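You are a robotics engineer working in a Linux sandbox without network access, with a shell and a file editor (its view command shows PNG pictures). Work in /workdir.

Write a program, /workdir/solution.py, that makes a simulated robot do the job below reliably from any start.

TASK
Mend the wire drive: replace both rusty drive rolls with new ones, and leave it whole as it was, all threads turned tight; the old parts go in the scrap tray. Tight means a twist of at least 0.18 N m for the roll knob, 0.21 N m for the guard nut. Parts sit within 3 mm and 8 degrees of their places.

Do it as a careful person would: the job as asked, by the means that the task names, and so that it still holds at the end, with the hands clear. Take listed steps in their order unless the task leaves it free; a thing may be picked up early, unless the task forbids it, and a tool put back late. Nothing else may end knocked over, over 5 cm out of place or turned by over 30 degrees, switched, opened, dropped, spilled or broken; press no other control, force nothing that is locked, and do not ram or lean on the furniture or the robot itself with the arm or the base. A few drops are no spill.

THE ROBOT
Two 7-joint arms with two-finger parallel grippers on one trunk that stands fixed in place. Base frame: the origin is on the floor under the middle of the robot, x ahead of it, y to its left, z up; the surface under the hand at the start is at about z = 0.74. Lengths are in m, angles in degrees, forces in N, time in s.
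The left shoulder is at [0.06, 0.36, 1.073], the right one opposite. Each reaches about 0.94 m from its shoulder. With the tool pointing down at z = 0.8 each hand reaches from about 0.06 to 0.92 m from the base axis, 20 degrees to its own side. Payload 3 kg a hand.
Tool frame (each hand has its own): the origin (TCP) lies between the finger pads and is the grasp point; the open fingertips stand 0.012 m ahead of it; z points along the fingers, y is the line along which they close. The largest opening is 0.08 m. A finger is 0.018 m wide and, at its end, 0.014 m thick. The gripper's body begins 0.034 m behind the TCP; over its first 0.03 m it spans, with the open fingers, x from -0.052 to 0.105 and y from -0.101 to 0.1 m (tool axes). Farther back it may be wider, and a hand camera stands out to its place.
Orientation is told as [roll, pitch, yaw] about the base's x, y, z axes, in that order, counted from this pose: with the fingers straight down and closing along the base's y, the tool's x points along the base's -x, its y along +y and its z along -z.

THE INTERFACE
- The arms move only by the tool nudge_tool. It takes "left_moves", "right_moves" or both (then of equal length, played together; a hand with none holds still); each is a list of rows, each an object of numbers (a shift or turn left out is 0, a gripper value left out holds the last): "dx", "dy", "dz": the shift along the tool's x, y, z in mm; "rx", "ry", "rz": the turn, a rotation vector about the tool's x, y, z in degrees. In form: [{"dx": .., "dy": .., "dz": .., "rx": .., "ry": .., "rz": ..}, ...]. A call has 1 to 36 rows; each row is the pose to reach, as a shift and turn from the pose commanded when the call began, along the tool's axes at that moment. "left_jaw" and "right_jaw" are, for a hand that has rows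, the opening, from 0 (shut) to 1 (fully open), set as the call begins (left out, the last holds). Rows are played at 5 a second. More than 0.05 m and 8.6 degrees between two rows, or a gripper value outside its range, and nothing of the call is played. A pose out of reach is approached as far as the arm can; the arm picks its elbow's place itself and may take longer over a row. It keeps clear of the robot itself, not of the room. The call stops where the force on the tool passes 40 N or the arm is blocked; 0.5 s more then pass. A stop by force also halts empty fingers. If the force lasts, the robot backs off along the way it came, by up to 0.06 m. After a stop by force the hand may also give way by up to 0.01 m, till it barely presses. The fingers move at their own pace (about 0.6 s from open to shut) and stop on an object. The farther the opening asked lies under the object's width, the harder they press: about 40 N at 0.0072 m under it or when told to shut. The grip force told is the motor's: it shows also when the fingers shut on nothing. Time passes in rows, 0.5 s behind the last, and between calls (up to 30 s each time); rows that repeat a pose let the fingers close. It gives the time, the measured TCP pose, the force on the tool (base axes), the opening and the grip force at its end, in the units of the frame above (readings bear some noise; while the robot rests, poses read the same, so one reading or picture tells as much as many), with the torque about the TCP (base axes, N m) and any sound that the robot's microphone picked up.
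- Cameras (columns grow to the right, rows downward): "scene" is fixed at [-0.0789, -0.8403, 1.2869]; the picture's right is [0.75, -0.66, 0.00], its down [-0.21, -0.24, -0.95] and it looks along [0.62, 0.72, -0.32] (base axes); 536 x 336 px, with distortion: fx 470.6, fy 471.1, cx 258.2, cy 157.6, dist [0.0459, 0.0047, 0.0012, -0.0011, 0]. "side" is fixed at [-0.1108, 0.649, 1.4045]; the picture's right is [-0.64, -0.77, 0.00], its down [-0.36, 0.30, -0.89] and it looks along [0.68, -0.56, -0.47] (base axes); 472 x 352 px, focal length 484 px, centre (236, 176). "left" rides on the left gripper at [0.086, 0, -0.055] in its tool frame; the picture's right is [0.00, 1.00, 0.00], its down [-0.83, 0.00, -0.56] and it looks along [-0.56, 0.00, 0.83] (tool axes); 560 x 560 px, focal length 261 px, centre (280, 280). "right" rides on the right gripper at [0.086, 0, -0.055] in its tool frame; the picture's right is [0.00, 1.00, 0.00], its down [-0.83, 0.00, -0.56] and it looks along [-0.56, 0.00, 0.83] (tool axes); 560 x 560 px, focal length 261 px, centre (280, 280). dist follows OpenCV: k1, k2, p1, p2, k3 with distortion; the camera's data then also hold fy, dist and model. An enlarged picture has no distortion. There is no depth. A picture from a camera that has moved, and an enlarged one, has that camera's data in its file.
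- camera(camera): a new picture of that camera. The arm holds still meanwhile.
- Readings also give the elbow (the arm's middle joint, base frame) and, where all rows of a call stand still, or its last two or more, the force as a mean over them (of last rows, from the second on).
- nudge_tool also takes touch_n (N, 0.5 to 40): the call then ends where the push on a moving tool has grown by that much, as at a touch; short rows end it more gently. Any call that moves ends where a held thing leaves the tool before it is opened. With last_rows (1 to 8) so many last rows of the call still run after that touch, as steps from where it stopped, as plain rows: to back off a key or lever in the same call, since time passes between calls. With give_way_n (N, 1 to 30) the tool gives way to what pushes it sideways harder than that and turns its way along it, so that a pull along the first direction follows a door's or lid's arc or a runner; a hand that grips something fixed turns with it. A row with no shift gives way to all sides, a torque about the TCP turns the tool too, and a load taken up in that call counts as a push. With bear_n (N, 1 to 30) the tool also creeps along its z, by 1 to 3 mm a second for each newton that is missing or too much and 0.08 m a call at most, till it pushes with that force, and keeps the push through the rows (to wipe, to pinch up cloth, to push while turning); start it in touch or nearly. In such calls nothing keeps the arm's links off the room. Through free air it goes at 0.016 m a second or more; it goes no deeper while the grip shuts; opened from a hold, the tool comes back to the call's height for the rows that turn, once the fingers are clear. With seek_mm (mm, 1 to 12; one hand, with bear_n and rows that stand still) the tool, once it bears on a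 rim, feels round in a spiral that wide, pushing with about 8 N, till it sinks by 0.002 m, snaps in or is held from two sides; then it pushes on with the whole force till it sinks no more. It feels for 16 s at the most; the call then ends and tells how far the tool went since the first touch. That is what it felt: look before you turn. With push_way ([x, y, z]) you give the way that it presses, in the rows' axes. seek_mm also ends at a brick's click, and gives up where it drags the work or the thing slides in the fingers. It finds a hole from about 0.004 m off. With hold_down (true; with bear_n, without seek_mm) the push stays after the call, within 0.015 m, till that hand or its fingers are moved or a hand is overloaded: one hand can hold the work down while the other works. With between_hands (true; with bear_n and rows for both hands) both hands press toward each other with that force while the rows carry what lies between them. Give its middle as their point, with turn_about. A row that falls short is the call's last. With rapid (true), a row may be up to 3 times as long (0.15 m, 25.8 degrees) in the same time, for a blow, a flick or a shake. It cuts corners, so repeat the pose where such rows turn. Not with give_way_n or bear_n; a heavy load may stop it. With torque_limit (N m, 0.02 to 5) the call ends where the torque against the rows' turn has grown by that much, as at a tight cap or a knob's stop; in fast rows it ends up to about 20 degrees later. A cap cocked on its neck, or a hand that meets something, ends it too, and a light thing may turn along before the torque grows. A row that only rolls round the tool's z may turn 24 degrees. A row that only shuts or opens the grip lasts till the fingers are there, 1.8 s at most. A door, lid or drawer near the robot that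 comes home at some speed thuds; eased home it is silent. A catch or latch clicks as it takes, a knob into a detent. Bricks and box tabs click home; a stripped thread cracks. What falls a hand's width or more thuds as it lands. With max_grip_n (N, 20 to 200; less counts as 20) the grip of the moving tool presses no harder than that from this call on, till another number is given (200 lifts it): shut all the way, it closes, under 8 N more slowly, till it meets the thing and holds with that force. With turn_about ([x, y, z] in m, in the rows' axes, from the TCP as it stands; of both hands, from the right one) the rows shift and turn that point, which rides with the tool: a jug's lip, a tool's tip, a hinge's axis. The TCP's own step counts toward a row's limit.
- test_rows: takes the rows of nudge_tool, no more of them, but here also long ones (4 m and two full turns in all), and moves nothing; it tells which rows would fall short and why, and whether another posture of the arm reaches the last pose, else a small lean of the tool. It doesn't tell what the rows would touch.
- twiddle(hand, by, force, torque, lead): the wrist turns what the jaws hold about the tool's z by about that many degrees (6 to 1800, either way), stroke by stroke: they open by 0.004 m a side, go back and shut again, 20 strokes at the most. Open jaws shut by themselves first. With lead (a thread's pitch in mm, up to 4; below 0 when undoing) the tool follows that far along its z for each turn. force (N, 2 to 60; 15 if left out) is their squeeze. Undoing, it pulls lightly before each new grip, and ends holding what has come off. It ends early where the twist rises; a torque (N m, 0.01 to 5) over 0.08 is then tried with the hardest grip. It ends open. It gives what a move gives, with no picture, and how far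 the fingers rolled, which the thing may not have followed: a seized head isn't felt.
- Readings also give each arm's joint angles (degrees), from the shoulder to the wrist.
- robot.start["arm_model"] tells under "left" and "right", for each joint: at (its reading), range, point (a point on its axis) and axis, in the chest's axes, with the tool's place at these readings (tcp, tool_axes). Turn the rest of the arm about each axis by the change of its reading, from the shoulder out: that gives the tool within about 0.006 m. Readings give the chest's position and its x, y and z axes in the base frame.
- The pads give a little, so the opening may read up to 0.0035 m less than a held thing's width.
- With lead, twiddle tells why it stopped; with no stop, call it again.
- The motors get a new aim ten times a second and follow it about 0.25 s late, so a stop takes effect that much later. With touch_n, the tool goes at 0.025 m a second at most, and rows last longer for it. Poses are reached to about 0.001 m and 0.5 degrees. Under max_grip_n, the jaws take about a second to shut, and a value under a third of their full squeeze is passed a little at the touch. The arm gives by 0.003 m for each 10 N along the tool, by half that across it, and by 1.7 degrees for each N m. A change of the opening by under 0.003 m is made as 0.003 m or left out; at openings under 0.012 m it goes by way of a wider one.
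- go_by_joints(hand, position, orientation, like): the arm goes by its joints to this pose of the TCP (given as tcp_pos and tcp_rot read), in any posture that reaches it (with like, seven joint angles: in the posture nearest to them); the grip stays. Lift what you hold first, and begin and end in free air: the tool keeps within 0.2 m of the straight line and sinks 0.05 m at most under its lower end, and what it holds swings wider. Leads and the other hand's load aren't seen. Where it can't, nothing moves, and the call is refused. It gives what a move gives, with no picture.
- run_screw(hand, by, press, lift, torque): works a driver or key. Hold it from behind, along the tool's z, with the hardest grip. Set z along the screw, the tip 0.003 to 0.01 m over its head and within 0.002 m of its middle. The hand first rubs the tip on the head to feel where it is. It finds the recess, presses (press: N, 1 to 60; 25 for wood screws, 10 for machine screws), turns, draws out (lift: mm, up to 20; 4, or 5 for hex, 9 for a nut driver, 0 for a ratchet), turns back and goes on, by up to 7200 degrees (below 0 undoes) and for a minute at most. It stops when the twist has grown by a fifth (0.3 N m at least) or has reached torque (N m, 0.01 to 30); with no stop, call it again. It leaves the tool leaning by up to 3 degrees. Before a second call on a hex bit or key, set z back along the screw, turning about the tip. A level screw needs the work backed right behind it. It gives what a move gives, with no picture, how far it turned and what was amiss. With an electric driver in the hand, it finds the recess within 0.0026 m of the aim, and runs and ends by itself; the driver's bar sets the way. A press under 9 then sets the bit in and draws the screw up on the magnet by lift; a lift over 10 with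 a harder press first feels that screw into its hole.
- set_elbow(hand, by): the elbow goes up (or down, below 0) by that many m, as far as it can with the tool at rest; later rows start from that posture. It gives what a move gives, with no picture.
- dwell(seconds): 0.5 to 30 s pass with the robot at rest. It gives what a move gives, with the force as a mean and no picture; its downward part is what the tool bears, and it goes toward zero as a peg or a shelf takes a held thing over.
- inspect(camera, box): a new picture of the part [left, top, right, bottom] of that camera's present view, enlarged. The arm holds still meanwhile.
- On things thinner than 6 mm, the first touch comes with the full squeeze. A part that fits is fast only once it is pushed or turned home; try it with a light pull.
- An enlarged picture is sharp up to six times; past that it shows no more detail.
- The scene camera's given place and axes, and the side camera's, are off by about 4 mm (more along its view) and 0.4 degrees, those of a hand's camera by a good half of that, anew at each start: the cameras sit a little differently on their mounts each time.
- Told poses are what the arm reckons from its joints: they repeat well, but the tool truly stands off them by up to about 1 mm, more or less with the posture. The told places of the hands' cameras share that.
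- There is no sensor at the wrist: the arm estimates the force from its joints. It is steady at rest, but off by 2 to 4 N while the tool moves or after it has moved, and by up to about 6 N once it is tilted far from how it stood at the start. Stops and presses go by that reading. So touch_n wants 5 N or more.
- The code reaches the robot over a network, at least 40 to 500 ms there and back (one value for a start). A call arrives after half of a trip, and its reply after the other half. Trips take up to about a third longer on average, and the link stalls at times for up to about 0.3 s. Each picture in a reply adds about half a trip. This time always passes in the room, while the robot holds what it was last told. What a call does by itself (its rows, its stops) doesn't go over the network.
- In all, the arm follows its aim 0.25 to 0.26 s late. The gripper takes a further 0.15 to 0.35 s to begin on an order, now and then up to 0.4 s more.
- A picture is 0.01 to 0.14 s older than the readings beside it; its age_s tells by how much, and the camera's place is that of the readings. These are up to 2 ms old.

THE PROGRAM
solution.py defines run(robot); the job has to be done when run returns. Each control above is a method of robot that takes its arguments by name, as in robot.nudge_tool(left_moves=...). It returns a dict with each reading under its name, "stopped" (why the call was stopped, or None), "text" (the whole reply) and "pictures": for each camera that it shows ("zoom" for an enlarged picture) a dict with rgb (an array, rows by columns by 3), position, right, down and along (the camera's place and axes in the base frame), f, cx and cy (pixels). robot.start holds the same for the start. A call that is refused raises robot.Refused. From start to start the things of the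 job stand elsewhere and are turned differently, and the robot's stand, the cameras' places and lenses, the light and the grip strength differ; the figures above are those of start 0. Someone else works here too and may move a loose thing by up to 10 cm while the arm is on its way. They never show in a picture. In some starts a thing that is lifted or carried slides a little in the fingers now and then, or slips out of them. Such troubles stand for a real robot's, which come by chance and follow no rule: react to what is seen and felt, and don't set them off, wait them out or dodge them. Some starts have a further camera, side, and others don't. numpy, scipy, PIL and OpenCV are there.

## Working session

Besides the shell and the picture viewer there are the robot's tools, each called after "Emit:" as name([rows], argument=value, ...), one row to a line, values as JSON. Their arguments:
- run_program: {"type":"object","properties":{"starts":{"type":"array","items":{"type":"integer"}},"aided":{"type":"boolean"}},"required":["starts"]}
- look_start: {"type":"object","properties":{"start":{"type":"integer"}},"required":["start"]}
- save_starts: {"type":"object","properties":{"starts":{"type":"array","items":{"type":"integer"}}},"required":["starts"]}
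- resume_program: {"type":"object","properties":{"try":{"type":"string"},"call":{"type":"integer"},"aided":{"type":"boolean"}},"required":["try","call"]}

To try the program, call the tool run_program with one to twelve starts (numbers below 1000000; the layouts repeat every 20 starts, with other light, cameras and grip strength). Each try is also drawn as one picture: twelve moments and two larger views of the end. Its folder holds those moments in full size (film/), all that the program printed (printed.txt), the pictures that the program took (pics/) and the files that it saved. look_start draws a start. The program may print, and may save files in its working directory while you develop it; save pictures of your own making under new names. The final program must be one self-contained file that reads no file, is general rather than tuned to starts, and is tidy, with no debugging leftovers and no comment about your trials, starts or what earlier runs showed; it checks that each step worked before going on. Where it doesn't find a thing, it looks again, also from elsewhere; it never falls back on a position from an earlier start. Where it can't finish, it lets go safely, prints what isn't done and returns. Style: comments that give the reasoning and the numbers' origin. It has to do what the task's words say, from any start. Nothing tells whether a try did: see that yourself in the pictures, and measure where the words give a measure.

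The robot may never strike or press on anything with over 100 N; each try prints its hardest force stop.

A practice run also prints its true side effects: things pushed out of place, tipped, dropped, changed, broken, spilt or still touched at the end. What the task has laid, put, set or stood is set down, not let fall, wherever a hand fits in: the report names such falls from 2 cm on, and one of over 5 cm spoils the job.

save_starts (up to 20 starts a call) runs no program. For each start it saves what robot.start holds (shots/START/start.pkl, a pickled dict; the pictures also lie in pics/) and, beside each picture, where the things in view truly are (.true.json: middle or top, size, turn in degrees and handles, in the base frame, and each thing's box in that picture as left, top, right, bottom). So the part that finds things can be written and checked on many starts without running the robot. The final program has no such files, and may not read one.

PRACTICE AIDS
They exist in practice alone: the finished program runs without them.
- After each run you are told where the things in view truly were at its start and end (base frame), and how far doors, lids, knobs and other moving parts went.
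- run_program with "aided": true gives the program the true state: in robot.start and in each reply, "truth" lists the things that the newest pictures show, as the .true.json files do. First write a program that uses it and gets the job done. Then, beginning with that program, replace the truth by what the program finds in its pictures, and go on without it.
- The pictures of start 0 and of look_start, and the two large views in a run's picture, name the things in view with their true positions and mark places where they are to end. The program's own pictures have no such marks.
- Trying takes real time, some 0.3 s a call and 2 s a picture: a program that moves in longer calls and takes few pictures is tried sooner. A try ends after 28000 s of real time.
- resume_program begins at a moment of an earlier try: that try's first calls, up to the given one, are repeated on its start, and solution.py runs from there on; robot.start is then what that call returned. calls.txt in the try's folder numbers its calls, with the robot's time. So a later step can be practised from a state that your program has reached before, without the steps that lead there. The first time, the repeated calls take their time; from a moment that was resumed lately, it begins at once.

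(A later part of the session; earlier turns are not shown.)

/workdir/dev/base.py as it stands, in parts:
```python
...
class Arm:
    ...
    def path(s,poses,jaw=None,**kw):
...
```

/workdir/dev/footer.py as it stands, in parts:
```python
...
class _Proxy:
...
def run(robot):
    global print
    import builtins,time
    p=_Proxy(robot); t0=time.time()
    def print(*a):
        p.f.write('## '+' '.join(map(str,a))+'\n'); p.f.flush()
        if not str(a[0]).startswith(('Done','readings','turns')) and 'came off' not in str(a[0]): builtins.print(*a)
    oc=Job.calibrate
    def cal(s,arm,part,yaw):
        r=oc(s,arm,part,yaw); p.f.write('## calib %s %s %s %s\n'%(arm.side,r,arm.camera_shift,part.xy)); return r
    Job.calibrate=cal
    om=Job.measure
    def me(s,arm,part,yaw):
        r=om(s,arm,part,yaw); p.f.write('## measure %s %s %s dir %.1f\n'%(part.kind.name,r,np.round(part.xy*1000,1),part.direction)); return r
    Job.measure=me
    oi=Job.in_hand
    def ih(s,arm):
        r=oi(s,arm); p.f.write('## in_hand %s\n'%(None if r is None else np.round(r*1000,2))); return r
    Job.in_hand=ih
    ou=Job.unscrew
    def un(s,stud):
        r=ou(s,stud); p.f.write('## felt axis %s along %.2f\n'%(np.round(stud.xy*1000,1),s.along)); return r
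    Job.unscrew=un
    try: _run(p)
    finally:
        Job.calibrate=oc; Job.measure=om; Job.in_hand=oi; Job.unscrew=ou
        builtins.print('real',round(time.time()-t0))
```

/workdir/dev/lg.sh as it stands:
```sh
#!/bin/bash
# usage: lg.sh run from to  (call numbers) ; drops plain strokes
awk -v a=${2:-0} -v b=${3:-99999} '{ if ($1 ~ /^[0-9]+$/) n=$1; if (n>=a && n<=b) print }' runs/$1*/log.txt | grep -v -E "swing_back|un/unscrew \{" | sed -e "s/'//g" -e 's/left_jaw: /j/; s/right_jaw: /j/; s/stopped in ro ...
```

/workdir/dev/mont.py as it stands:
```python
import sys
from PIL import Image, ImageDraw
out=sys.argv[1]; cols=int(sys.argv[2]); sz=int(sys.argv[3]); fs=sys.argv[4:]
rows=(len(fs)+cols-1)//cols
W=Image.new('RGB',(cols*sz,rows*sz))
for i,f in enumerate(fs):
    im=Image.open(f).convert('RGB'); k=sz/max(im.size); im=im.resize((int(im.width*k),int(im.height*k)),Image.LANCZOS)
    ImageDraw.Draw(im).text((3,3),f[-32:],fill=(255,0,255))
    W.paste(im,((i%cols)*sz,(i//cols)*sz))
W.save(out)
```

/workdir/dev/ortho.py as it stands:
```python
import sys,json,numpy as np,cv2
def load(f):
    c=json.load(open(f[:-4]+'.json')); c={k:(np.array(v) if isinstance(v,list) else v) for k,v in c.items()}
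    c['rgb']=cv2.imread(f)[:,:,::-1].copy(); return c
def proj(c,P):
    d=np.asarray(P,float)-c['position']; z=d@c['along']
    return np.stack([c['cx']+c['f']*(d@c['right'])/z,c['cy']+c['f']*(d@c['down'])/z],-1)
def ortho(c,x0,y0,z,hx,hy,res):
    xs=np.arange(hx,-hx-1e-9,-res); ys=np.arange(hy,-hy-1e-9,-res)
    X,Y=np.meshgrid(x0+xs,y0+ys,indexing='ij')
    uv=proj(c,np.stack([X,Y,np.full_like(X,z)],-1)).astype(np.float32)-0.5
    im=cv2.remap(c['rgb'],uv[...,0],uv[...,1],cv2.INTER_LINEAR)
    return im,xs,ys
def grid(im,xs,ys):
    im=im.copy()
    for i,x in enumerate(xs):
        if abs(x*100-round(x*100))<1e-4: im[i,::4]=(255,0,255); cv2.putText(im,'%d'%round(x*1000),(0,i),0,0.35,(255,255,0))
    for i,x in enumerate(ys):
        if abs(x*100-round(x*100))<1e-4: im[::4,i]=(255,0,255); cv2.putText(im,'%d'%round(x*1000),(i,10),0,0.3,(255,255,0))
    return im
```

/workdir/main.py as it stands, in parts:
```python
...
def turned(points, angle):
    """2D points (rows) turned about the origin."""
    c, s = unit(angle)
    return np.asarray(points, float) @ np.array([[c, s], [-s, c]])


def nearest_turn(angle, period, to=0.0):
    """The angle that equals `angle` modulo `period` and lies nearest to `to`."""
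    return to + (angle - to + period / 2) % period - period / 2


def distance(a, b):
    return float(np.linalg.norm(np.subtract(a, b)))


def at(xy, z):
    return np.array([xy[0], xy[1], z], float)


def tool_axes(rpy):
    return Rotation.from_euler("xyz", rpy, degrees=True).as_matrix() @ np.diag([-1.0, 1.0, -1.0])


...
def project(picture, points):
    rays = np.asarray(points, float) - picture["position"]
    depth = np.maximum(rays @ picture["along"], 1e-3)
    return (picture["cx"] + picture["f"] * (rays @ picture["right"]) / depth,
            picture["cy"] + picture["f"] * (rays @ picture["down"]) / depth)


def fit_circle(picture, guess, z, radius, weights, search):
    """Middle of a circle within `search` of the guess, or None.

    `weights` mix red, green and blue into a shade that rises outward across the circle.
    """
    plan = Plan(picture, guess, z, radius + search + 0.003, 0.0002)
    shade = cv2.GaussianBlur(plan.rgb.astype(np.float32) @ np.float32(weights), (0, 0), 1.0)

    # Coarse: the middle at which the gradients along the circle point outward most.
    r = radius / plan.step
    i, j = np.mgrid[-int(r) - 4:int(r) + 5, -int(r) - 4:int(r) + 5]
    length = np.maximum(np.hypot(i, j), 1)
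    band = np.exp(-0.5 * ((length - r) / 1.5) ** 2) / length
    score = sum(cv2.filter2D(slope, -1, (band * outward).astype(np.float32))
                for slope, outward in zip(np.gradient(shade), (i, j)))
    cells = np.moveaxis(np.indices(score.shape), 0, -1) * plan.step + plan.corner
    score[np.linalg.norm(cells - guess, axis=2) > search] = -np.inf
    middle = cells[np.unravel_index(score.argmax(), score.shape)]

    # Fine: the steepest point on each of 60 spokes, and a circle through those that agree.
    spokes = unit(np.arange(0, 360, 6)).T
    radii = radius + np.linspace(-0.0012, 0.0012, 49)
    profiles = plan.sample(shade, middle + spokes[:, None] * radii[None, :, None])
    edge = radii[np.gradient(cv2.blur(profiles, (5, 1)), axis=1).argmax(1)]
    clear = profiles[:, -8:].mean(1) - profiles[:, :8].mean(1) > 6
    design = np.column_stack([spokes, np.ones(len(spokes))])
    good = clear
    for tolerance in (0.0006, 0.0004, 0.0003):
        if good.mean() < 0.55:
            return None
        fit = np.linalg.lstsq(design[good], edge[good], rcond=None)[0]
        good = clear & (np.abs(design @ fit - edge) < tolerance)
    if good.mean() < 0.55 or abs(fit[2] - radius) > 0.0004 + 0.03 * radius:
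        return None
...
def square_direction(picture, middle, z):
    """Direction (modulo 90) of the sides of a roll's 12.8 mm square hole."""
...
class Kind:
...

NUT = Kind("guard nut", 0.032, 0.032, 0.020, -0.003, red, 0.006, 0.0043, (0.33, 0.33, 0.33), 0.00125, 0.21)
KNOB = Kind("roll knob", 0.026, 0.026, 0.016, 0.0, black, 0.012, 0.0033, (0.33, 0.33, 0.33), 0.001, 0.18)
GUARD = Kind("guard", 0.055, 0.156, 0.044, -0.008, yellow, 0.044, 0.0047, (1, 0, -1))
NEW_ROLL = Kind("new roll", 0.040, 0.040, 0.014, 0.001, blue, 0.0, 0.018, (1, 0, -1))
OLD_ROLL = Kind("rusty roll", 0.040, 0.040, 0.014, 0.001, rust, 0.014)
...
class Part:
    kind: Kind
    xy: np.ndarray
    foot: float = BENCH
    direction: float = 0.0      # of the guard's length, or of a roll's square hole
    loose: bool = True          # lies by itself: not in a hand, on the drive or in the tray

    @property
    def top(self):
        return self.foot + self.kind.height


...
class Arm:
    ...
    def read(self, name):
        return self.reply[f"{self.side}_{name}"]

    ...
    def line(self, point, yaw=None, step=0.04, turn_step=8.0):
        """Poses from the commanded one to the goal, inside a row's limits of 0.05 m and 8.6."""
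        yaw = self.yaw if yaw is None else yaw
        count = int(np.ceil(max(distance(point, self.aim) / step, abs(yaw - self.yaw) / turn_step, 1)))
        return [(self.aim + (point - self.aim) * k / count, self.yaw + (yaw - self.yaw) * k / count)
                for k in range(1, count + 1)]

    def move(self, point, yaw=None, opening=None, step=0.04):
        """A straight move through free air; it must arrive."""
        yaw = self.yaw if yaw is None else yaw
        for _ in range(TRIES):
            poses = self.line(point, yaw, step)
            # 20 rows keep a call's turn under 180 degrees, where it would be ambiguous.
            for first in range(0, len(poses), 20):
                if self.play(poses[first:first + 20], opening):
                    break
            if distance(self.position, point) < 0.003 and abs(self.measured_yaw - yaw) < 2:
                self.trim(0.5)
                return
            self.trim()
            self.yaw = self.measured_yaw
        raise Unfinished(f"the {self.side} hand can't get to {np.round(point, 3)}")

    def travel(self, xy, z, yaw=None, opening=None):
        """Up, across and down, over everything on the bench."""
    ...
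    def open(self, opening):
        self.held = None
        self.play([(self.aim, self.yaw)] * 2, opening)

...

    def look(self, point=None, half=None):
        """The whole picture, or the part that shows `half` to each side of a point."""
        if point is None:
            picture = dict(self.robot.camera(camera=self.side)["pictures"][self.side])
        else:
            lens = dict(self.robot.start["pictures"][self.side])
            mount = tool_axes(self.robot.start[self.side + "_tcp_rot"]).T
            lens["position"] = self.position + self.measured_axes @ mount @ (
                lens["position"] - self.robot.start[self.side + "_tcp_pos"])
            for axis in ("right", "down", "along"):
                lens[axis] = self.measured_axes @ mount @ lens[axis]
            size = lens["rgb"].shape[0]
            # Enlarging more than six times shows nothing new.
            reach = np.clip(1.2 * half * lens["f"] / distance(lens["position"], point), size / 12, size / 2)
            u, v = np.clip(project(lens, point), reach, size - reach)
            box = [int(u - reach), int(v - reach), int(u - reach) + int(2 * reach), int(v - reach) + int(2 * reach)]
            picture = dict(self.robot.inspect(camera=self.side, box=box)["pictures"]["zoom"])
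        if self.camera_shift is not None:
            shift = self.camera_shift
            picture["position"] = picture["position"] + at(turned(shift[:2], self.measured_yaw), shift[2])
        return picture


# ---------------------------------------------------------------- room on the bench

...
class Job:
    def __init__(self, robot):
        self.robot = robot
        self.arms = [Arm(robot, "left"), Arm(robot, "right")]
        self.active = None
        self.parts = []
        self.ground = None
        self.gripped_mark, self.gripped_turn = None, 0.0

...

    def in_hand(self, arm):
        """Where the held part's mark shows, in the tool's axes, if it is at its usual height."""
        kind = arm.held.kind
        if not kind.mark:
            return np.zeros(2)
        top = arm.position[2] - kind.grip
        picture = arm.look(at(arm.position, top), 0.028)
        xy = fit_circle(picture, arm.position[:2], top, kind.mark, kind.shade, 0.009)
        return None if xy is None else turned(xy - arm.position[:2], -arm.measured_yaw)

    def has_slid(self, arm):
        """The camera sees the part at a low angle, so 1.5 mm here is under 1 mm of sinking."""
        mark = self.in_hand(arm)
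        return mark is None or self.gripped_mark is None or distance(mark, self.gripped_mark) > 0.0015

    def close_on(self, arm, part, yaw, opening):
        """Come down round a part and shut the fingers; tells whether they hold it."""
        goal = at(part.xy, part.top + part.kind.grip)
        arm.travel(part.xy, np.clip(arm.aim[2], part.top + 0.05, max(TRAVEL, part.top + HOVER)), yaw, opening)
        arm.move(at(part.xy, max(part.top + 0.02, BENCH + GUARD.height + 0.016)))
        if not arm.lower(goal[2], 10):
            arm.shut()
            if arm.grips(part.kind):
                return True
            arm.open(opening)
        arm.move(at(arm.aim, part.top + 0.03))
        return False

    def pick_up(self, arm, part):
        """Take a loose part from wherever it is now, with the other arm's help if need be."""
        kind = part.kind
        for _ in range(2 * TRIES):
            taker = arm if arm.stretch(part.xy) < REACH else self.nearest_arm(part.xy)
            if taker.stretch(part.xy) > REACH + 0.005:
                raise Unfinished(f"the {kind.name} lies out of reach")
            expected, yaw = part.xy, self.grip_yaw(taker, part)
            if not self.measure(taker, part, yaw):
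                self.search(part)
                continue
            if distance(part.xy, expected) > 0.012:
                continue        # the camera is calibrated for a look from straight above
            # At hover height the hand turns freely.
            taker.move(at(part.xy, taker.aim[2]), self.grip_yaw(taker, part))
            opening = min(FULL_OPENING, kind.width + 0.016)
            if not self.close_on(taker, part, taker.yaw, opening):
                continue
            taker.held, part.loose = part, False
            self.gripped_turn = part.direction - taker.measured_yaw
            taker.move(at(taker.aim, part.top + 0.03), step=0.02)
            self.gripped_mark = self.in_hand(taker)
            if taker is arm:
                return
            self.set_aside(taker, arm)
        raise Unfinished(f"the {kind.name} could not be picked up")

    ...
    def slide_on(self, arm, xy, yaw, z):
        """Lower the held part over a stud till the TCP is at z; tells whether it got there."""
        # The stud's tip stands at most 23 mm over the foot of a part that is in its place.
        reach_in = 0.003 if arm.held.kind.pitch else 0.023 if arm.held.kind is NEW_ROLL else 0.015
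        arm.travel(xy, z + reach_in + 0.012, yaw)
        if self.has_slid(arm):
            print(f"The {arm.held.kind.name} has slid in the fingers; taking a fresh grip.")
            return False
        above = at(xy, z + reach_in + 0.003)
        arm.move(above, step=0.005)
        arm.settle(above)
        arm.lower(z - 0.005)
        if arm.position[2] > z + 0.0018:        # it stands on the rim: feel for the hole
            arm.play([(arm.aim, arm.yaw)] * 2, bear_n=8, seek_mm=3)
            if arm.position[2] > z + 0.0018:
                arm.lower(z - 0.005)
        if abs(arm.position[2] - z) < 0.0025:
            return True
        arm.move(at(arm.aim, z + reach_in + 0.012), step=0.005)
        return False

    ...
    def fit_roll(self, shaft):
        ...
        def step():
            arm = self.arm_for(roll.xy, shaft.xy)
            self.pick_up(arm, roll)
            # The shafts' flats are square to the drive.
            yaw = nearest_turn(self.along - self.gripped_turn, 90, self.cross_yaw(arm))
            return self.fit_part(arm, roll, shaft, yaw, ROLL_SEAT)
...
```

```bash
cd /workdir && for s in 0 4 9 15; do echo "== $s"; grep -E "^## (calib|in_hand|readings|turns|The .* slid|measure.*False)" runs/017_start$s/log.txt | sed 's/## //; s/in_hand //; s/The .* slid.*/SLID/; s/  */ /g' | tr '\n' ' '; echo; done; grep -B8 -m1 "slid in" runs/017_start0/log.txt | cut -c1-170;  grep -B8 -m1 "slid in" runs/017_start4/log.txt | cut -c1-170
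```

```text
== 0
calib right True [ 0.00264441 0.00028114 -0.0038025 ] [ 0.71598887 -0.00528933] calib left True [-0.00134171 -0.0013789 -0.00042952] [0.71591334 0.03446765] [1.77 0.52] [ 1.35 -0.19] [0.53 0.22] [-0.4 0.33] measure roll knob False [610.5 69.2] dir 0.1 [0.8 0.56] [1.68 0.3 ] readings [ 0.17 0.01 0.07 -0.18 -0.2 -0.01] readings [ 0.39 0.12 0.28 0.22 0.18 -0.01 0.06 0.21 0.25 0.26 0.33 0.23 turns 6.09 [-0.52 0.2 ] [-0.61 0.03] readings [0.41 0.2 0.11 0.22 0.07 0.37 0.46 0.59 0.47] turns 6.36 None [1.45 0.9 ] SLID None [0.68 0.53] SLID None [ 0.51 -0.09] SLID None [1.56 0.49] SLID None [ 0.73 -0.05] SLID [0.83 0.63] [2.39 0.51] SLID [0.03 0.52] [0.37 0.16] [ 1.02 -0.09] [0.02 0.29] readings [0.5 0.54 0.39 0.3 ] turns 6.13 
== 4
calib left True [-0.00102916 -0.00202335 0.00031971] [0.71603219 0.09412583] [0. 0.] [0.64 0.19] [-1.42 -0.2 ] SLID [0.34 0.36] [-0.85 0.17] [0.38 0.15] [ 0.84 -0.38] [-0.74 -0.53] None SLID [-0.13 -0.51] None SLID [ 0.28 -0.41] None SLID [ 1.38 -0.31] None SLID [ 0.62 -0.31] [-0. -0.25] readings [0.47 0.27 0.04 0.13 0.16 0.27 0.44 0.54 0.34] turns 6.36 [ 0.39 -0.49] [ 1. -0.32] readings [ 0.01 0.03 -0.13 -0.12 0.06 0.17] readings [0.25 0.33 0.39 0.49 0.18 0.18 0.25 0.14 0.03 0.06 0.28 0.49 0.48 0.33] turns 6.35 [-0.22 0.14] [-0.87 -0.06] [ 1.52 -0.41] [ 0.34 -0.16] readings [ 0.2 0.07 -0.03 0.04 0.06 0.22] readings [0.36 0.57 0.26 0.19 0.23 0.02 0.45 0.69 0.79] turns 6.09 
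== 9
calib right True [-0.00321203 0.00152223 0.00053853] [ 0.76719074 -0.00521885] calib left True [ 0.0013664 -0.00053959 -0.00057333] [0.76576129 0.03475716] [0. 0.] [ 0.39 -0.56] [-0.4 -0.64] [ 0.87 -0.66] [-1.16 -0.53] SLID [-1.23 -0.11] [-0.68 -0.35] [-0.2 0.07] None SLID [1.54 0.14] None SLID [1.58 0.07] [0.12 0.31] readings [-0.08 -0.07 -0.03 -0.07 -0.01 -0.09] readings [0.4 0.22 0.24 0.2 0.29 0.13 0.15 0.12 0.28 0.5 0.51 0.42] turns 6.05 [-0.46 -0.48] [-1.58 -0.09] readings [0.34 0.16 0.36 0.57 0.54] turns 6.35 [-0.04 -0.31] [-0.71 -0.27] [1.6 0.23] [-2.23 0.47] SLID [ 1.21 -0.06] [-1.61 -0.07] SLID [ 1.03 -0.12] [-3.48 0.25] SLID [1.59 0.28] [-1.9 0.02] SLID [0.17 0.06] [-1.84 0.12] SLID [0.99 0.17] [-2.69 0.5 ] SLID [0.58 0.14] [-1.63 -0.15] SLID [-0.78 0.19] [-4.67 0.57] SLID 
== 15
calib right True [-0.00216418 0.00015585 0.00647191] [ 0.66604441 -0.10464217] [-0.46 -0.01] [-1.01 -0.17] calib left True [-0.00059131 -0.00061558 0.00078927] [0.77508874 0.08073164] [-0.51 -0.47] [-0.27 -0.41] [ 0.15 -0.38] [-1.25 0.12] readings [ 0.17 0.15 0.28 0.24 0.29 0.22 0.1 0.12 -0.03 0.29 0.22 0.44 turns 6.13 [ 1.25 -0.23] [ 0.69 -0.22] readings [ 0.22 0.2 0.1 0.12 0.01 -0.01 0.04 0.33 0.35 0.37 0.22 0.09 turns 6.36 [-1.45 -0.2 ] [-1.25 0.21] [0.06 0.67] [ 0.42 -0.17] readings [0.24 0.31 0.33 0.12 0.08 0.02 0.4 0.4 0.62 0.55] turns 6.13 
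455 823s R step/pick_up/move  p509.5,-50.2,813.8 r-0.1,-0.2,90.1 F1,0,-1 Tz-0.17 o54.7/40   <roll_guard 509,-50,800 y-90 t0>
456 R pick_up/ih/in_hand/look inspect
## in_hand None
457 824s R slide_on/travel/move  p509.9,-50.8,900.6 r0.0,0.1,90.1 F-2,1,-0 Tz-0.19 o54.7/39   <roll_guard 510,-50,887 y-90 t0>
458 826s R slide_on/travel/move  p715.9,-4.3,899.1 r0.0,0.1,90.1 F-0,1,1 Tz0.00 o54.7/40   <roll_guard 716,-4,885 y-90 t0>
459 827s R slide_on/travel/move  p715.5,-4.0,853.3 r-0.1,0.1,90.1 F0,1,2 Tz0.17 o54.7/40   <roll_guard 715,-4,840 y-90 t0>
460 R has_slid/ih/in_hand/look inspect <roll_guard 715,-3,840 y-90 t0>
## in_hand [1.45 0.9 ]
## The guard has slid in the fingers; taking a fresh grip.
243 471s L step/pick_up/move  p602.4,273.8,783.6 r0.0,-0.3,-62.5 F3,0,-1 Tz0.04 o39.1/33   <new_roll 602,275,776 y-63 t0>
244 L pick_up/ih/in_hand/look inspect
## in_hand [0.64 0.19]
245 473s L slide_on/travel/move  p602.7,274.3,900.1 r0.1,0.2,-62.9 F2,0,-1 Tz-0.01 o39.1/34   <new_roll 603,275,892 y-63 t1>
246 475s L slide_on/travel/move  p716.5,55.5,900.5 r0.0,0.1,-88.6 F0,2,-0 Tz0.16 o39.1/33   <new_roll 717,56,892 y-89 t0>
247 476s L slide_on/travel/move  p716.3,55.1,846.5 r0.1,-0.1,-89.1 F-0,-1,0 Tz-0.01 o39.1/34   <new_roll 716,56,838 y-90 t0>
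248 L has_slid/ih/in_hand/look inspect
## in_hand [-1.42 -0.2 ]
## The new roll has slid in the fingers; taking a fresh grip.
```

```bash
cd /workdir && cat > dev/picof.py <<'E'
import sys,glob,re,os
def pics(run):
    """call number -> picture path"""
    d=glob.glob('runs/'+run)[0]
    calls=[int(l.split()[0]) for l in open(d+'/calls.txt') if l.split()[-1] in('camera','inspect')]
    fs=sorted((f for f in glob.glob(d+'/pics/*.png') if not os.path.basename(f).startswith('000_')),key=lambda f:int(os.path.basename(f).split('_')[0]))
    return dict(zip(calls,fs))
if __name__=='__main__':
    p=pics(sys.argv[1]); print(' '.join(p[int(n)] for n in sys.argv[2:]))
E
for s in 4 9; do grep -B1 "in_hand None" runs/017_start$s/log.txt | grep -o "^[0-9]*" | tr '\n' ' '; echo; done; grep -B8 -m1 "nut has slid in" runs/017_start9/log.txt | cut -c1-170; cat runs/017_start0/pics/008_zoom.json | tr -d ' \n' | cut -c1-600
```

```text
308 329 350 371 
320 341 
533 1001s R step/pick_up/move  p659.0,19.5,789.6 r-0.1,0.0,9.5 F-1,-2,-1 Tz0.03 o32.4/35   <guard_nut 658,20,783 y-175 t0>
534 R pick_up/ih/in_hand/look inspect <guard_nut 658,20,784 y-175 t0>
## in_hand [1.6  0.23]
535 1002s R slide_on/travel/move  p658.6,20.2,899.6 r-0.1,0.1,9.5 F-0,-1,0 Tz0.18 o32.4/35   <guard_nut 657,20,893 y-175 t0>
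536 1007s R slide_on/travel/move  p768.0,-5.7,900.9 r-0.1,0.0,168.9 F-2,-2,2 Tz0.09 o32.4/35   <guard_nut 769,-6,895 y-15 t0>
537 1008s R slide_on/travel/move  p767.1,-4.2,874.2 r-0.1,0.1,169.4 F-1,-3,1 Tz0.05 o32.4/35   <guard_nut 768,-4,868 y-15 t0>
538 R has_slid/ih/in_hand/look inspect <guard_nut 768,-4,867 y-15 t0>
## in_hand [-2.23  0.47]
## The guard nut has slid in the fingers; taking a fresh grip.
{"position":[0.6296,-0.0095,1.0087],"right":[-0.0843,0.9964,-0.0009],"down":[0.823,0.0701,0.5637],"along":[0.5617,0.0468,-0.826],"f":994.3,"cx":281.9,"cy":369.5,"age_s":0.065}
```

```bash
cd /workdir && python dev/mont.py v/m.png 4 320 $(python dev/picof.py 017_start4 304 308 ) $(python dev/picof.py 017_start9 320 534 538) $(python dev/picof.py 017_start0 456 460) $(python dev/picof.py 017_start4 248); grep -c . runs/017_start4/calls.txt
```

```text
628
```

View /workdir/v/m.png

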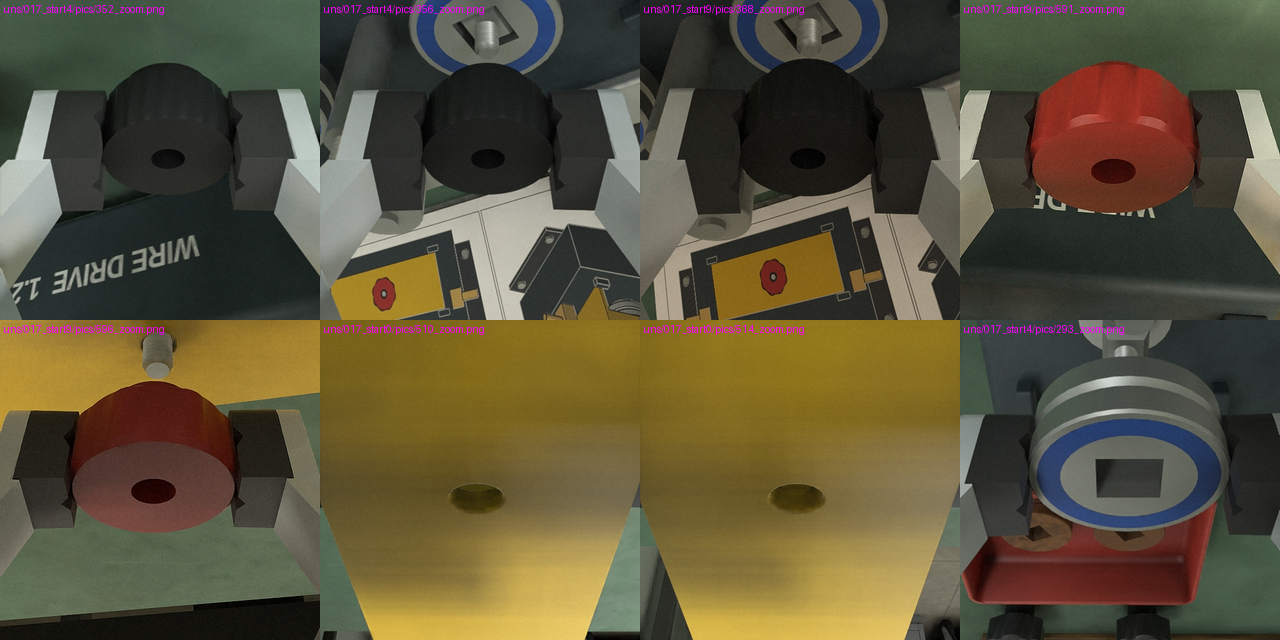

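```bash
cd /workdir && python - <<'E'
s=open('main.py').read()
def rep(a,b,n=1):
    global s
    assert s.count(a)>=1,a
    s=s.replace(a,b,n)
def between(a,b,new):
    global s
    i=s.index(a); j=s.index(b,i); s=s[:i]+new+s[j:]
between("    def look(self","# ---------------------------------------------------------------- room on the bench",'''    def lens(self, position, axes):
        """Place and axes of the hand's camera with the tool at this pose."""
        start = self.robot.start
        first = start["pictures"][self.side]
        turn = axes @ tool_axes(start[self.side + "_tcp_rot"]).T
        lens = {axis: turn @ first[axis] for axis in ("right", "down", "along")}
        lens["position"] = position + turn @ np.subtract(first["position"], start[self.side + "_tcp_pos"])
        return lens

    def look(self, point=None, half=None):
        """The whole picture, or the part that shows `half` to each side of a point."""
        if point is None:
            picture = dict(self.robot.camera(camera=self.side)["pictures"][self.side])
        else:
            view = {**self.robot.start["pictures"][self.side], **self.lens(self.position, self.measured_axes)}
            size = view["rgb"].shape[0]
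            # Enlarging more than six times shows nothing new.
            reach = int(np.clip(1.2 * half * view["f"] / distance(view["position"], point), size / 12, size / 2))
            u, v = (int(middle) for middle in np.clip(project(view, point), reach, size - reach))
            box = [u - reach, v - reach, u + reach, v + reach]
            picture = dict(self.robot.inspect(camera=self.side, box=box)["pictures"]["zoom"])
        if self.camera_shift is not None:
            shift = self.camera_shift
            picture["position"] = picture["position"] + at(turned(shift[:2], self.measured_yaw), shift[2])
        return picture

    def look_at_held(self):
        """A picture of the held part, placed as if the TCP stood at the origin with yaw 0."""
        picture = {**self.look(self.position, 0.028), **self.lens(np.zeros(3), tool_axes((0, 0, 0)))}
        picture["position"] = picture["position"] + self.camera_shift
        return picture


''')
between("    def in_hand(self","    def close_on(",'''    def sits_straight(self, arm):
        """Whether the held part is still where it was gripped; also reads a new roll's turn.

        The camera sees it at a low angle, so sinking shifts its mark as sliding does, and
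        a tilt of a few degrees spoils the circle.
        """
        kind, picture = arm.held.kind, arm.look_at_held()
        xy = fit_circle(picture, np.zeros(2), -kind.grip, kind.mark, kind.shade, 0.009)
        print("in_hand", None if xy is None else np.round(xy * 1000, 1))
        if xy is None or np.linalg.norm(xy) > 0.003:
            return False
        if kind is NEW_ROLL:
            self.gripped_turn = square_direction(picture, xy, -kind.grip)
        return True

''')
rep("            self.gripped_mark = self.in_hand(taker)\n","")
rep("self.gripped_mark, self.gripped_turn = None, 0.0","self.gripped_turn = 0.0     # the held part's direction, from the hand's yaw")
rep("""        arm.travel(xy, z + reach_in + 0.012, yaw)
        if self.has_slid(arm):
            print(f"The {arm.held.kind.name} has slid in the fingers; taking a fresh grip.")
            return False
        above = at(xy, z + reach_in + 0.003)
        arm.move(above, step=0.005)
""","""        arm.travel(xy, z + reach_in + 0.012, yaw)
        if not self.sits_straight(arm):
            print(f"The {arm.held.kind.name} has slid in the fingers; taking a fresh grip.")
            return False
        if arm.held.kind is NEW_ROLL:       # the shafts' flats are square to the drive
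            print("turn", round(yaw, 1), round(nearest_turn(self.along - self.gripped_turn, 90, yaw), 1))
            yaw = nearest_turn(self.along - self.gripped_turn, 90, yaw)
        above = at(xy, z + reach_in + 0.003)
        arm.move(above, yaw, step=0.005)
""")
rep("            # The shafts' flats are square to the drive.\n","")
rep("0.0047, (1, 0, -1))","0.0047, BRIGHTNESS)")
rep("(0.33, 0.33, 0.33)","BRIGHTNESS",9)
rep("0.018, (1, 0, -1))","0.018, UNBLUE)")
rep('NUT = Kind(','BRIGHTNESS, UNBLUE = (1 / 3, 1 / 3, 1 / 3), (1, 0, -1)\nNUT = Kind(')
rep("""    clear = profiles[:, -8:].mean(1) - profiles[:, :8].mean(1) > 6
""","""    inner, outer = profiles[:, :8].mean(1), profiles[:, -8:].mean(1)
    clear = outer - inner > 1.5 + 0.05 * np.abs(outer)
""")
rep("""            poses = self.line(point, yaw, step)
            # 20 rows""","""            poses = self.line(point, yaw, step)
            poses.append(poses[-1])     # lets the arm come to rest
            # 20 rows""")
open('main.py','w').write(s)
s=open('dev/footer.py').read()
i=s.index("    oi=Job.in_hand"); j=s.index("    ou=Job.unscrew"); s=s[:i]+s[j:]
s=s.replace(" Job.in_hand=oi;","").replace("'readings','turns'","'readings','turn','in_hand'")
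open('dev/footer.py','w').write(s)
E
cat > dev/t3.py <<'E'
import sys,re; sys.path.insert(0,'.'); sys.path.insert(0,'dev')
from main import *
from ortho import load
from picof import pics
for run in sys.argv[1:]:
    P=pics(run); L=open('runs/%s/log.txt'%run).read().split('\n'); sh={}; kind=None; out=[]; out2=[]
    for i,l in enumerate(L):
        m=re.match(r'## calib (\w+) True \[(.*?)\]',l)
        if m: sh[m[1][0].upper()]=np.array(m[2].split(),float)
        m=re.match(r'## measure (.*) (True|False) \[(.*)\]',l)
        if m:
            kind={k.name:k for k in (NUT,KNOB,GUARD,NEW_ROLL)}[m[1]]
            if kind is GUARD: 
                c=load(P[int(L[i-1].split()[0])]); xy=np.array(m[3].split(),float)/1000
                r=fit_circle(c,xy,.784,kind.mark,kind.shade,.018); out2.append(None if r is None else np.round((r-xy)*1000,1).tolist())
        if 'in_hand/look' in l:
            n,h=l.split()[:2]; c=load(P[int(n)]); s0=load('runs/%s/pics/000_%s.png'%(run,{'L':'left','R':'right'}[h]))
            D=tool_axes((0,0,0)); a=np.radians(34.0)
            c.update(position=D@[.086,0,-.055]+sh[h],right=D@[0,1,0],down=D@[-np.cos(a),0,-np.sin(a)],along=D@[-np.sin(a),0,np.cos(a)])
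            r=fit_circle(c,np.zeros(2),-kind.grip,kind.mark,kind.shade,.009)
            out.append('%s%s %s'%(h,kind.name[-4:],None if r is None else '%.1f,%.1f'%tuple(r*1000))+(' sq%.1f'%square_direction(c,r,-kind.grip) if kind is NEW_ROLL else ''))
    print(run,' | '.join(out),out2)
E
python dev/t3.py 017_start0 017_start4 017_start9 017_start15; python dev/t_fine.py
```

```text
017_start0 Rroll 1.0,-0.2 sq-0.3 | Rroll 1.0,-0.2 sq-0.2 | Lroll -0.0,0.1 sq20.2 | Lroll -0.0,0.1 sq20.2 | Lknob 0.4,0.1 | Lknob 0.4,0.1 | Rknob -0.6,-0.2 | Rknob -0.6,-0.2 | Ruard 1.2,0.0 | Ruard 1.2,0.1 | Ruard 1.7,-0.1 | Ruard 1.4,0.1 | Ruard 1.1,-0.1 | Ruard 0.9,0.1 | Ruard 1.8,-0.1 | Ruard 1.5,0.1 | Ruard 1.0,-0.1 | Ruard 0.8,0.0 | Ruard 1.5,-0.1 | Ruard 1.3,0.0 | Ruard 0.4,-0.1 | Ruard 0.2,0.0 | R nut 0.5,-0.2 | R nut 0.5,-0.2 [[0.3, -0.6], [0.3, -0.5], [0.3, -0.6], [0.3, -0.5], [0.2, -0.6], [0.3, -0.5], [0.3, -0.5]]
guard nut [1.51 1.97] 0.01 
roll knob [ 1.28 -1.48] 0.01 
new roll [ 1.53 -1.15] 0.02 21.428864253734893
guard [-1.39  2.79] 0.01 89.93143670465811
roll knob [1.44 1.76] 0.01 
roll knob [0.08 2.01] 0.01 
guard nut [-1.04  3.26] 0.01 
roll knob [ 1.13 -2.55] 0.01 
new roll [ 1.59 -1.16] 0.02 0.6011098034926161
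guard [-1.94  2.71] 0.01 87.72016671762567
89.9781520119038Traceback (most recent call last):
  File "/workdir/dev/t3.py", line 12, in <module>
    kind={k.name:k for k in (NUT,KNOB,GUARD,NEW_ROLL)}[m[1]]
         ~~~~~~~~~~~~~~~~~~~~~~~~~~~~~~~~~~~~~~~~~~~~~^^^^^^
KeyError: 'rusty roll'
```

```bash
cd /workdir && sed -i 's/(NUT,KNOB,GUARD,NEW_ROLL)/(NUT,KNOB,GUARD,NEW_ROLL,OLD_ROLL)/' dev/t3.py; python dev/t3.py 017_start4 017_start9 017_start15; dev/lg.sh 017_start4 120 150 | cut -c1-150 | grep -v "travel/move"
```

```text
017_start4 Lroll -2.0,-0.1 sq-0.4 | Lroll -2.0,-0.1 sq-0.2 | Lroll -1.0,-0.1 sq-0.4 | Lroll -1.0,-0.1 sq-0.4 | Lroll -0.4,-0.1 sq-39.9 | Lroll -0.4,-0.1 sq-39.9 | Lknob -2.0,-0.1 | Lknob None | Lknob -1.7,-0.1 | Lknob None | Lknob -1.9,-0.1 | Lknob None | Lknob -1.0,-0.1 | Lknob None | Lknob -1.6,-0.1 | Lknob None | Lknob -0.5,-0.1 | Lknob None | Luard None | Luard -2.5,-0.2 | L nut -0.4,-0.1 | L nut -0.5,-0.1 [[2.2, -1.0]]
017_start9 Rroll 0.6,0.2 sq0.2 | Rroll 0.6,0.2 sq0.1 | Lroll -1.4,0.1 sq-0.2 | Lroll -1.5,0.1 sq-0.3 | Lroll -1.6,0.1 sq-0.2 | Lroll -1.6,0.1 sq-0.2 | Lknob -1.3,0.1 | Lknob None | Lknob 0.0,0.1 | Lknob -0.1,0.1 | Lknob -0.3,0.1 | Lknob -0.4,0.1 | Rknob -1.4,0.2 | Rknob -1.4,0.2 | Ruard -0.9,0.4 | Ruard -0.8,0.5 | R nut -0.7,0.2 | R nut -0.7,0.3 | R nut -1.4,0.2 | R nut -1.4,0.2 | R nut -1.9,0.2 | R nut -1.9,0.2 | R nut -0.6,0.2 | R nut -0.6,0.2 | R nut -1.2,0.2 | R nut -1.2,0.3 | R nut -0.9,0.2 | R nut -0.9,0.3 | R nut -1.2,0.3 | R nut -1.3,0.3 | R nut -2.7,0.3 | R nut -2.7,0.3 [[1.6, 2.9]]
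017_start15 Rroll -1.5,-0.2 sq-20.0 | Rroll -1.6,-0.2 sq-20.0 | Lroll -1.8,-0.3 sq0.0 | Lroll -1.8,-0.4 sq0.1 | Rknob -1.0,-0.2 | Rknob -1.1,-0.2 | Rknob 0.0,-0.2 | Rknob 0.0,-0.2 | Ruard -1.7,-0.0 | Ruard -1.6,-0.1 | R nut -0.4,-0.2 | R nut -0.5,-0.2 [[0.1, -1.2]]
120 241s L un/unscrew/lifts_off  p716.2,134.1,839.1 r0.1,0.2,-28.6 F1,-1,0 Tz-0.05 o26.0/34   <roll_knob 716,134,832 y27 t0>
## The roll knob came off the left shaft after 6.3 turns.
## felt axis [716.  133.7] along 90.91
124 249s L set_aside/set_down/lower {touch_n: 6} p601.0,169.5,755.6 r-0.2,-0.2,1.1 F2,-0,0 Tz0.17 o26.0/34 STOP[row 16: touch]  <roll_knob 601,170,748
125 250s L set_aside/set_down/open {j0.45} p600.6,169.4,755.6 r-0.2,-0.2,1.1 F2,-0,1 Tz0.06 o36.0/0   <roll_knob 601,169,748 y57 t0>
126 251s L set_aside/set_down/move  p600.4,169.8,800.0 r-0.2,-0.3,1.1 F1,0,-0 Tz-0.15 o36.0/0  
## Done: take off the left knob
130 257s L lift_off/close_on/move  p716.3,133.1,829.6 r0.0,-0.1,-89.0 F1,0,2 Tz0.28 o51.8/0  
131 260s L lift_off/close_on/lower {touch_n: 10} p716.1,133.1,811.2 r-0.1,-0.1,-89.0 F0,-0,2 Tz0.19 o51.8/0  
132 262s L lift_off/close_on/shut {j0.0} p716.1,133.1,811.4 r0.0,-0.1,-89.0 F0,-0,2 Tz0.18 o39.1/34  
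136 270s L set_aside/set_down/lower {touch_n: 6} p500.4,240.5,755.1 r0.1,0.1,-88.9 F0,-2,1 Tz0.14 o39.1/34 STOP[row 15: touch]  <rusty_roll 501,241,74
137 271s L set_aside/set_down/open {j0.625} p499.9,240.4,755.1 r0.1,0.1,-88.9 F1,-2,1 Tz0.12 o50.2/0   <rusty_roll 499,241,747 y-90 t0>
138 272s L set_aside/set_down/move  p499.9,240.6,800.7 r0.1,0.1,-88.9 F1,-0,-0 Tz-0.16 o50.2/0  
139 273s L use/rest/move  p500.1,240.0,949.6 r0.1,0.1,-88.9 F1,1,1 Tz-0.09 o50.2/0  
140 276s L use/rest/move  p451.5,450.7,1070.3 r-0.1,0.1,0.0 F1,-1,0 Tz-0.18 o50.2/0  
143 R me/measure/sight/look inspect
## measure rusty roll True [500.4 243.9] dir -88.9
144 283s R scrap/pick_up/move  p500.3,243.5,852.7 r0.1,0.0,91.1 F-1,-1,0 Tz-0.07 o56.1/0  
146 284s R pick_up/close_on/move  p500.5,244.3,799.9 r-0.2,0.0,91.1 F-2,0,-0 Tz0.09 o56.1/0  
147 288s R pick_up/close_on/lower {touch_n: 10} p501.3,243.9,755.4 r-0.2,0.0,91.1 F-1,-1,1 Tz0.03 o56.1/0  
148 290s R pick_up/close_on/shut {j0.0} p501.5,243.9,755.4 r-0.2,0.0,91.1 F-1,-0,1 Tz0.02 o39.1/34  
149 291s R scrap/pick_up/move  p501.1,243.6,783.5 r-0.2,0.0,91.1 F-1,1,-2 Tz0.00 o39.1/34   <rusty_roll 501,241,775 y-90 t0>
## in_hand [0. 0.]
```

```bash
cd /workdir && python - <<'E'
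s=open('main.py').read()
def rep(a,b,n=1):
    global s
    assert s.count(a)>=1,a
    s=s.replace(a,b,n)
rep("""    # Coarse: the middle at which the gradients along the circle point outward most.
""","""    # Coarse: the middle at which most gradients along the circle point outward. Their size is
    # capped at a few times the grain's, or a bright edge near by would outweigh a dim bore.
    slopes = np.array(np.gradient(shade))
    size = np.hypot(*slopes)
    slopes /= size + 3 * np.median(size) + 1e-3
""")
rep("for slope, outward in zip(np.gradient(shade), (i, j)))","for slope, outward in zip(slopes, (i, j)))")
rep("np.linalg.norm(xy) > 0.003:","np.linalg.norm(xy) > 0.0035:")
open('main.py','w').write(s)
E
python dev/t3.py 017_start0 017_start4 017_start9 017_start15 | tr '|' '\n' | grep -E "None|\[\[" ; python dev/t_fine.py; python dev/mont.py v/m.png 3 400 $(python dev/picof.py 017_start4 $(grep -A12 "measure guard True" runs/017_start4/log.txt | grep in_hand/look | cut -d' ' -f1)) $(python dev/picof.py 017_start9 $(grep -B1 "measure guard True" runs/017_start9/log.txt | head -1| cut -d' ' -f1)); grep -B3 "measure guard True" runs/017_start9/log.txt | cut -c1-150;  grep -m3 "<roll_guard" runs/017_start9/log.txt | cut -c1-20;
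```

```text
 R nut 0.5,-0.2 [[0.3, -0.6], [0.3, -0.5], [0.3, -0.6], [0.3, -0.5], [0.2, -0.6], [0.3, -0.5], [0.3, -0.5]]
 L nut -0.5,-0.1 [[2.2, -1.0]]
 R nut -2.7,0.3 [[1.6, 2.9]]
 R nut -0.5,-0.2 [[0.1, -1.2]]
guard nut [1.51 1.97] 0.01 
roll knob [ 1.28 -1.48] 0.01 
new roll [ 1.53 -1.15] 0.03 21.428864253734893
guard [-1.39  2.79] 0.01 89.93143670465811
roll knob [1.44 1.76] 0.01 
roll knob [0.07 2.01] 0.01 
guard nut [-1.04  3.26] 0.01 
roll knob [ 1.13 -2.55] 0.01 
new roll [ 1.59 -1.16] 0.02 0.6011098034926161
guard [-1.94  2.71] 0.01 87.72016671762567
89.9781520119038
502 954s R sight/travel/move {'right_jaw': 1.0} p611.6,-118.7,900.3 r-0.1,0.1,88.9 F-1,-1,2 Tz0.08 o79.7/0  
503 955s R sight/travel/move {'right_jaw': 1.0} p612.3,-118.3,883.3 r0.0,0.2,89.0 F1,-2,1 Tz0.01 o79.7/0  
504 R me/measure/sight/look inspect
## measure guard True [ 612.1 -119.5] dir 89.8
1 1s R run/survey/mo
66 138s R lift_off/c
67 139s R set_down/t
```

View /workdir/v/m.png

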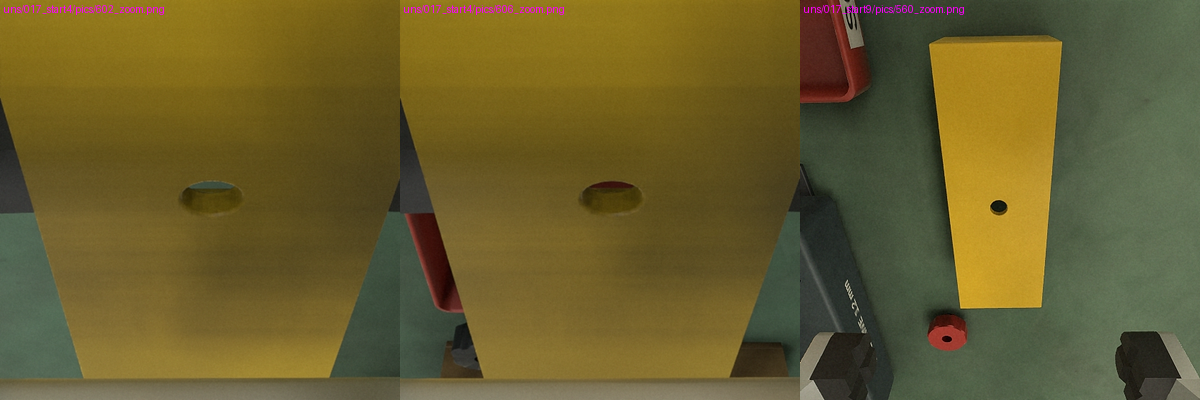

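```bash
cd /workdir && python - <<'E'
s=open('main.py').read()
def rep(a,b,n=1):
    global s
    assert s.count(a)>=1,a
    s=s.replace(a,b,n)
rep("0.0047, BRIGHTNESS)","0.0047, REDNESS)")
rep("BRIGHTNESS, UNBLUE = (1 / 3, 1 / 3, 1 / 3), (1, 0, -1)","BRIGHTNESS, REDNESS, UNBLUE = (1 / 3, 1 / 3, 1 / 3), (1, 0, 0), (1, 0, -1)")
rep("""        if not self.sits_straight(arm):
            print(f"The {arm.held.kind.name} has slid in the fingers; taking a fresh grip.")
            return False
""","""        # If two fresh grips look no better, the light is the likelier cause: go on by feel.
        if not self.sits_straight(arm) and arm.held.fresh_grips < 2:
            print(f"The {arm.held.kind.name} does not look straight in the fingers; taking a fresh grip.")
            arm.held.fresh_grips += 1
            return False
""")
rep("""    loose: bool = True          # lies by itself: not in a hand, on the drive or in the tray
""","""    loose: bool = True          # lies by itself: not in a hand, on the drive or in the tray
    fresh_grips: int = 0
""")
open('main.py','w').write(s)
E
python dev/t3.py 017_start0 017_start4 017_start9 017_start15 | tr '|' '\n' | grep -E "uard|\[\[" | tr '\n' ' '; cat main.py dev/footer.py > solution.py; python -c "import solution"
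```

```text
 Ruard 1.2,0.0   Ruard 1.0,0.1   Ruard 1.6,-0.0   Ruard 1.4,0.1   Ruard 0.8,-0.1   Ruard 0.8,0.0   Ruard 1.7,-0.0   Ruard 1.4,0.1   Ruard 0.9,-0.1   Ruard 0.8,-0.0   Ruard 1.5,-0.1   Ruard 1.3,-0.0   Ruard -0.3,-0.2   Ruard 0.0,-0.0   R nut 0.5,-0.2 [[0.3, -0.6], [0.3, -0.5], [0.3, -0.6], [0.3, -0.5], [0.2, -0.6], [0.3, -0.5], [0.2, -0.5]]  Luard -2.5,-0.2   Luard -2.5,-0.2   L nut -0.5,-0.1 [[2.2, -1.0]]  Ruard -1.0,0.4   Ruard -1.0,0.5   R nut -2.7,0.3 [[1.6, 2.9]]  Ruard -1.8,-0.0   Ruard -1.7,-0.2   R nut -0.5,-0.2 [[0.1, -1.2]] 
```

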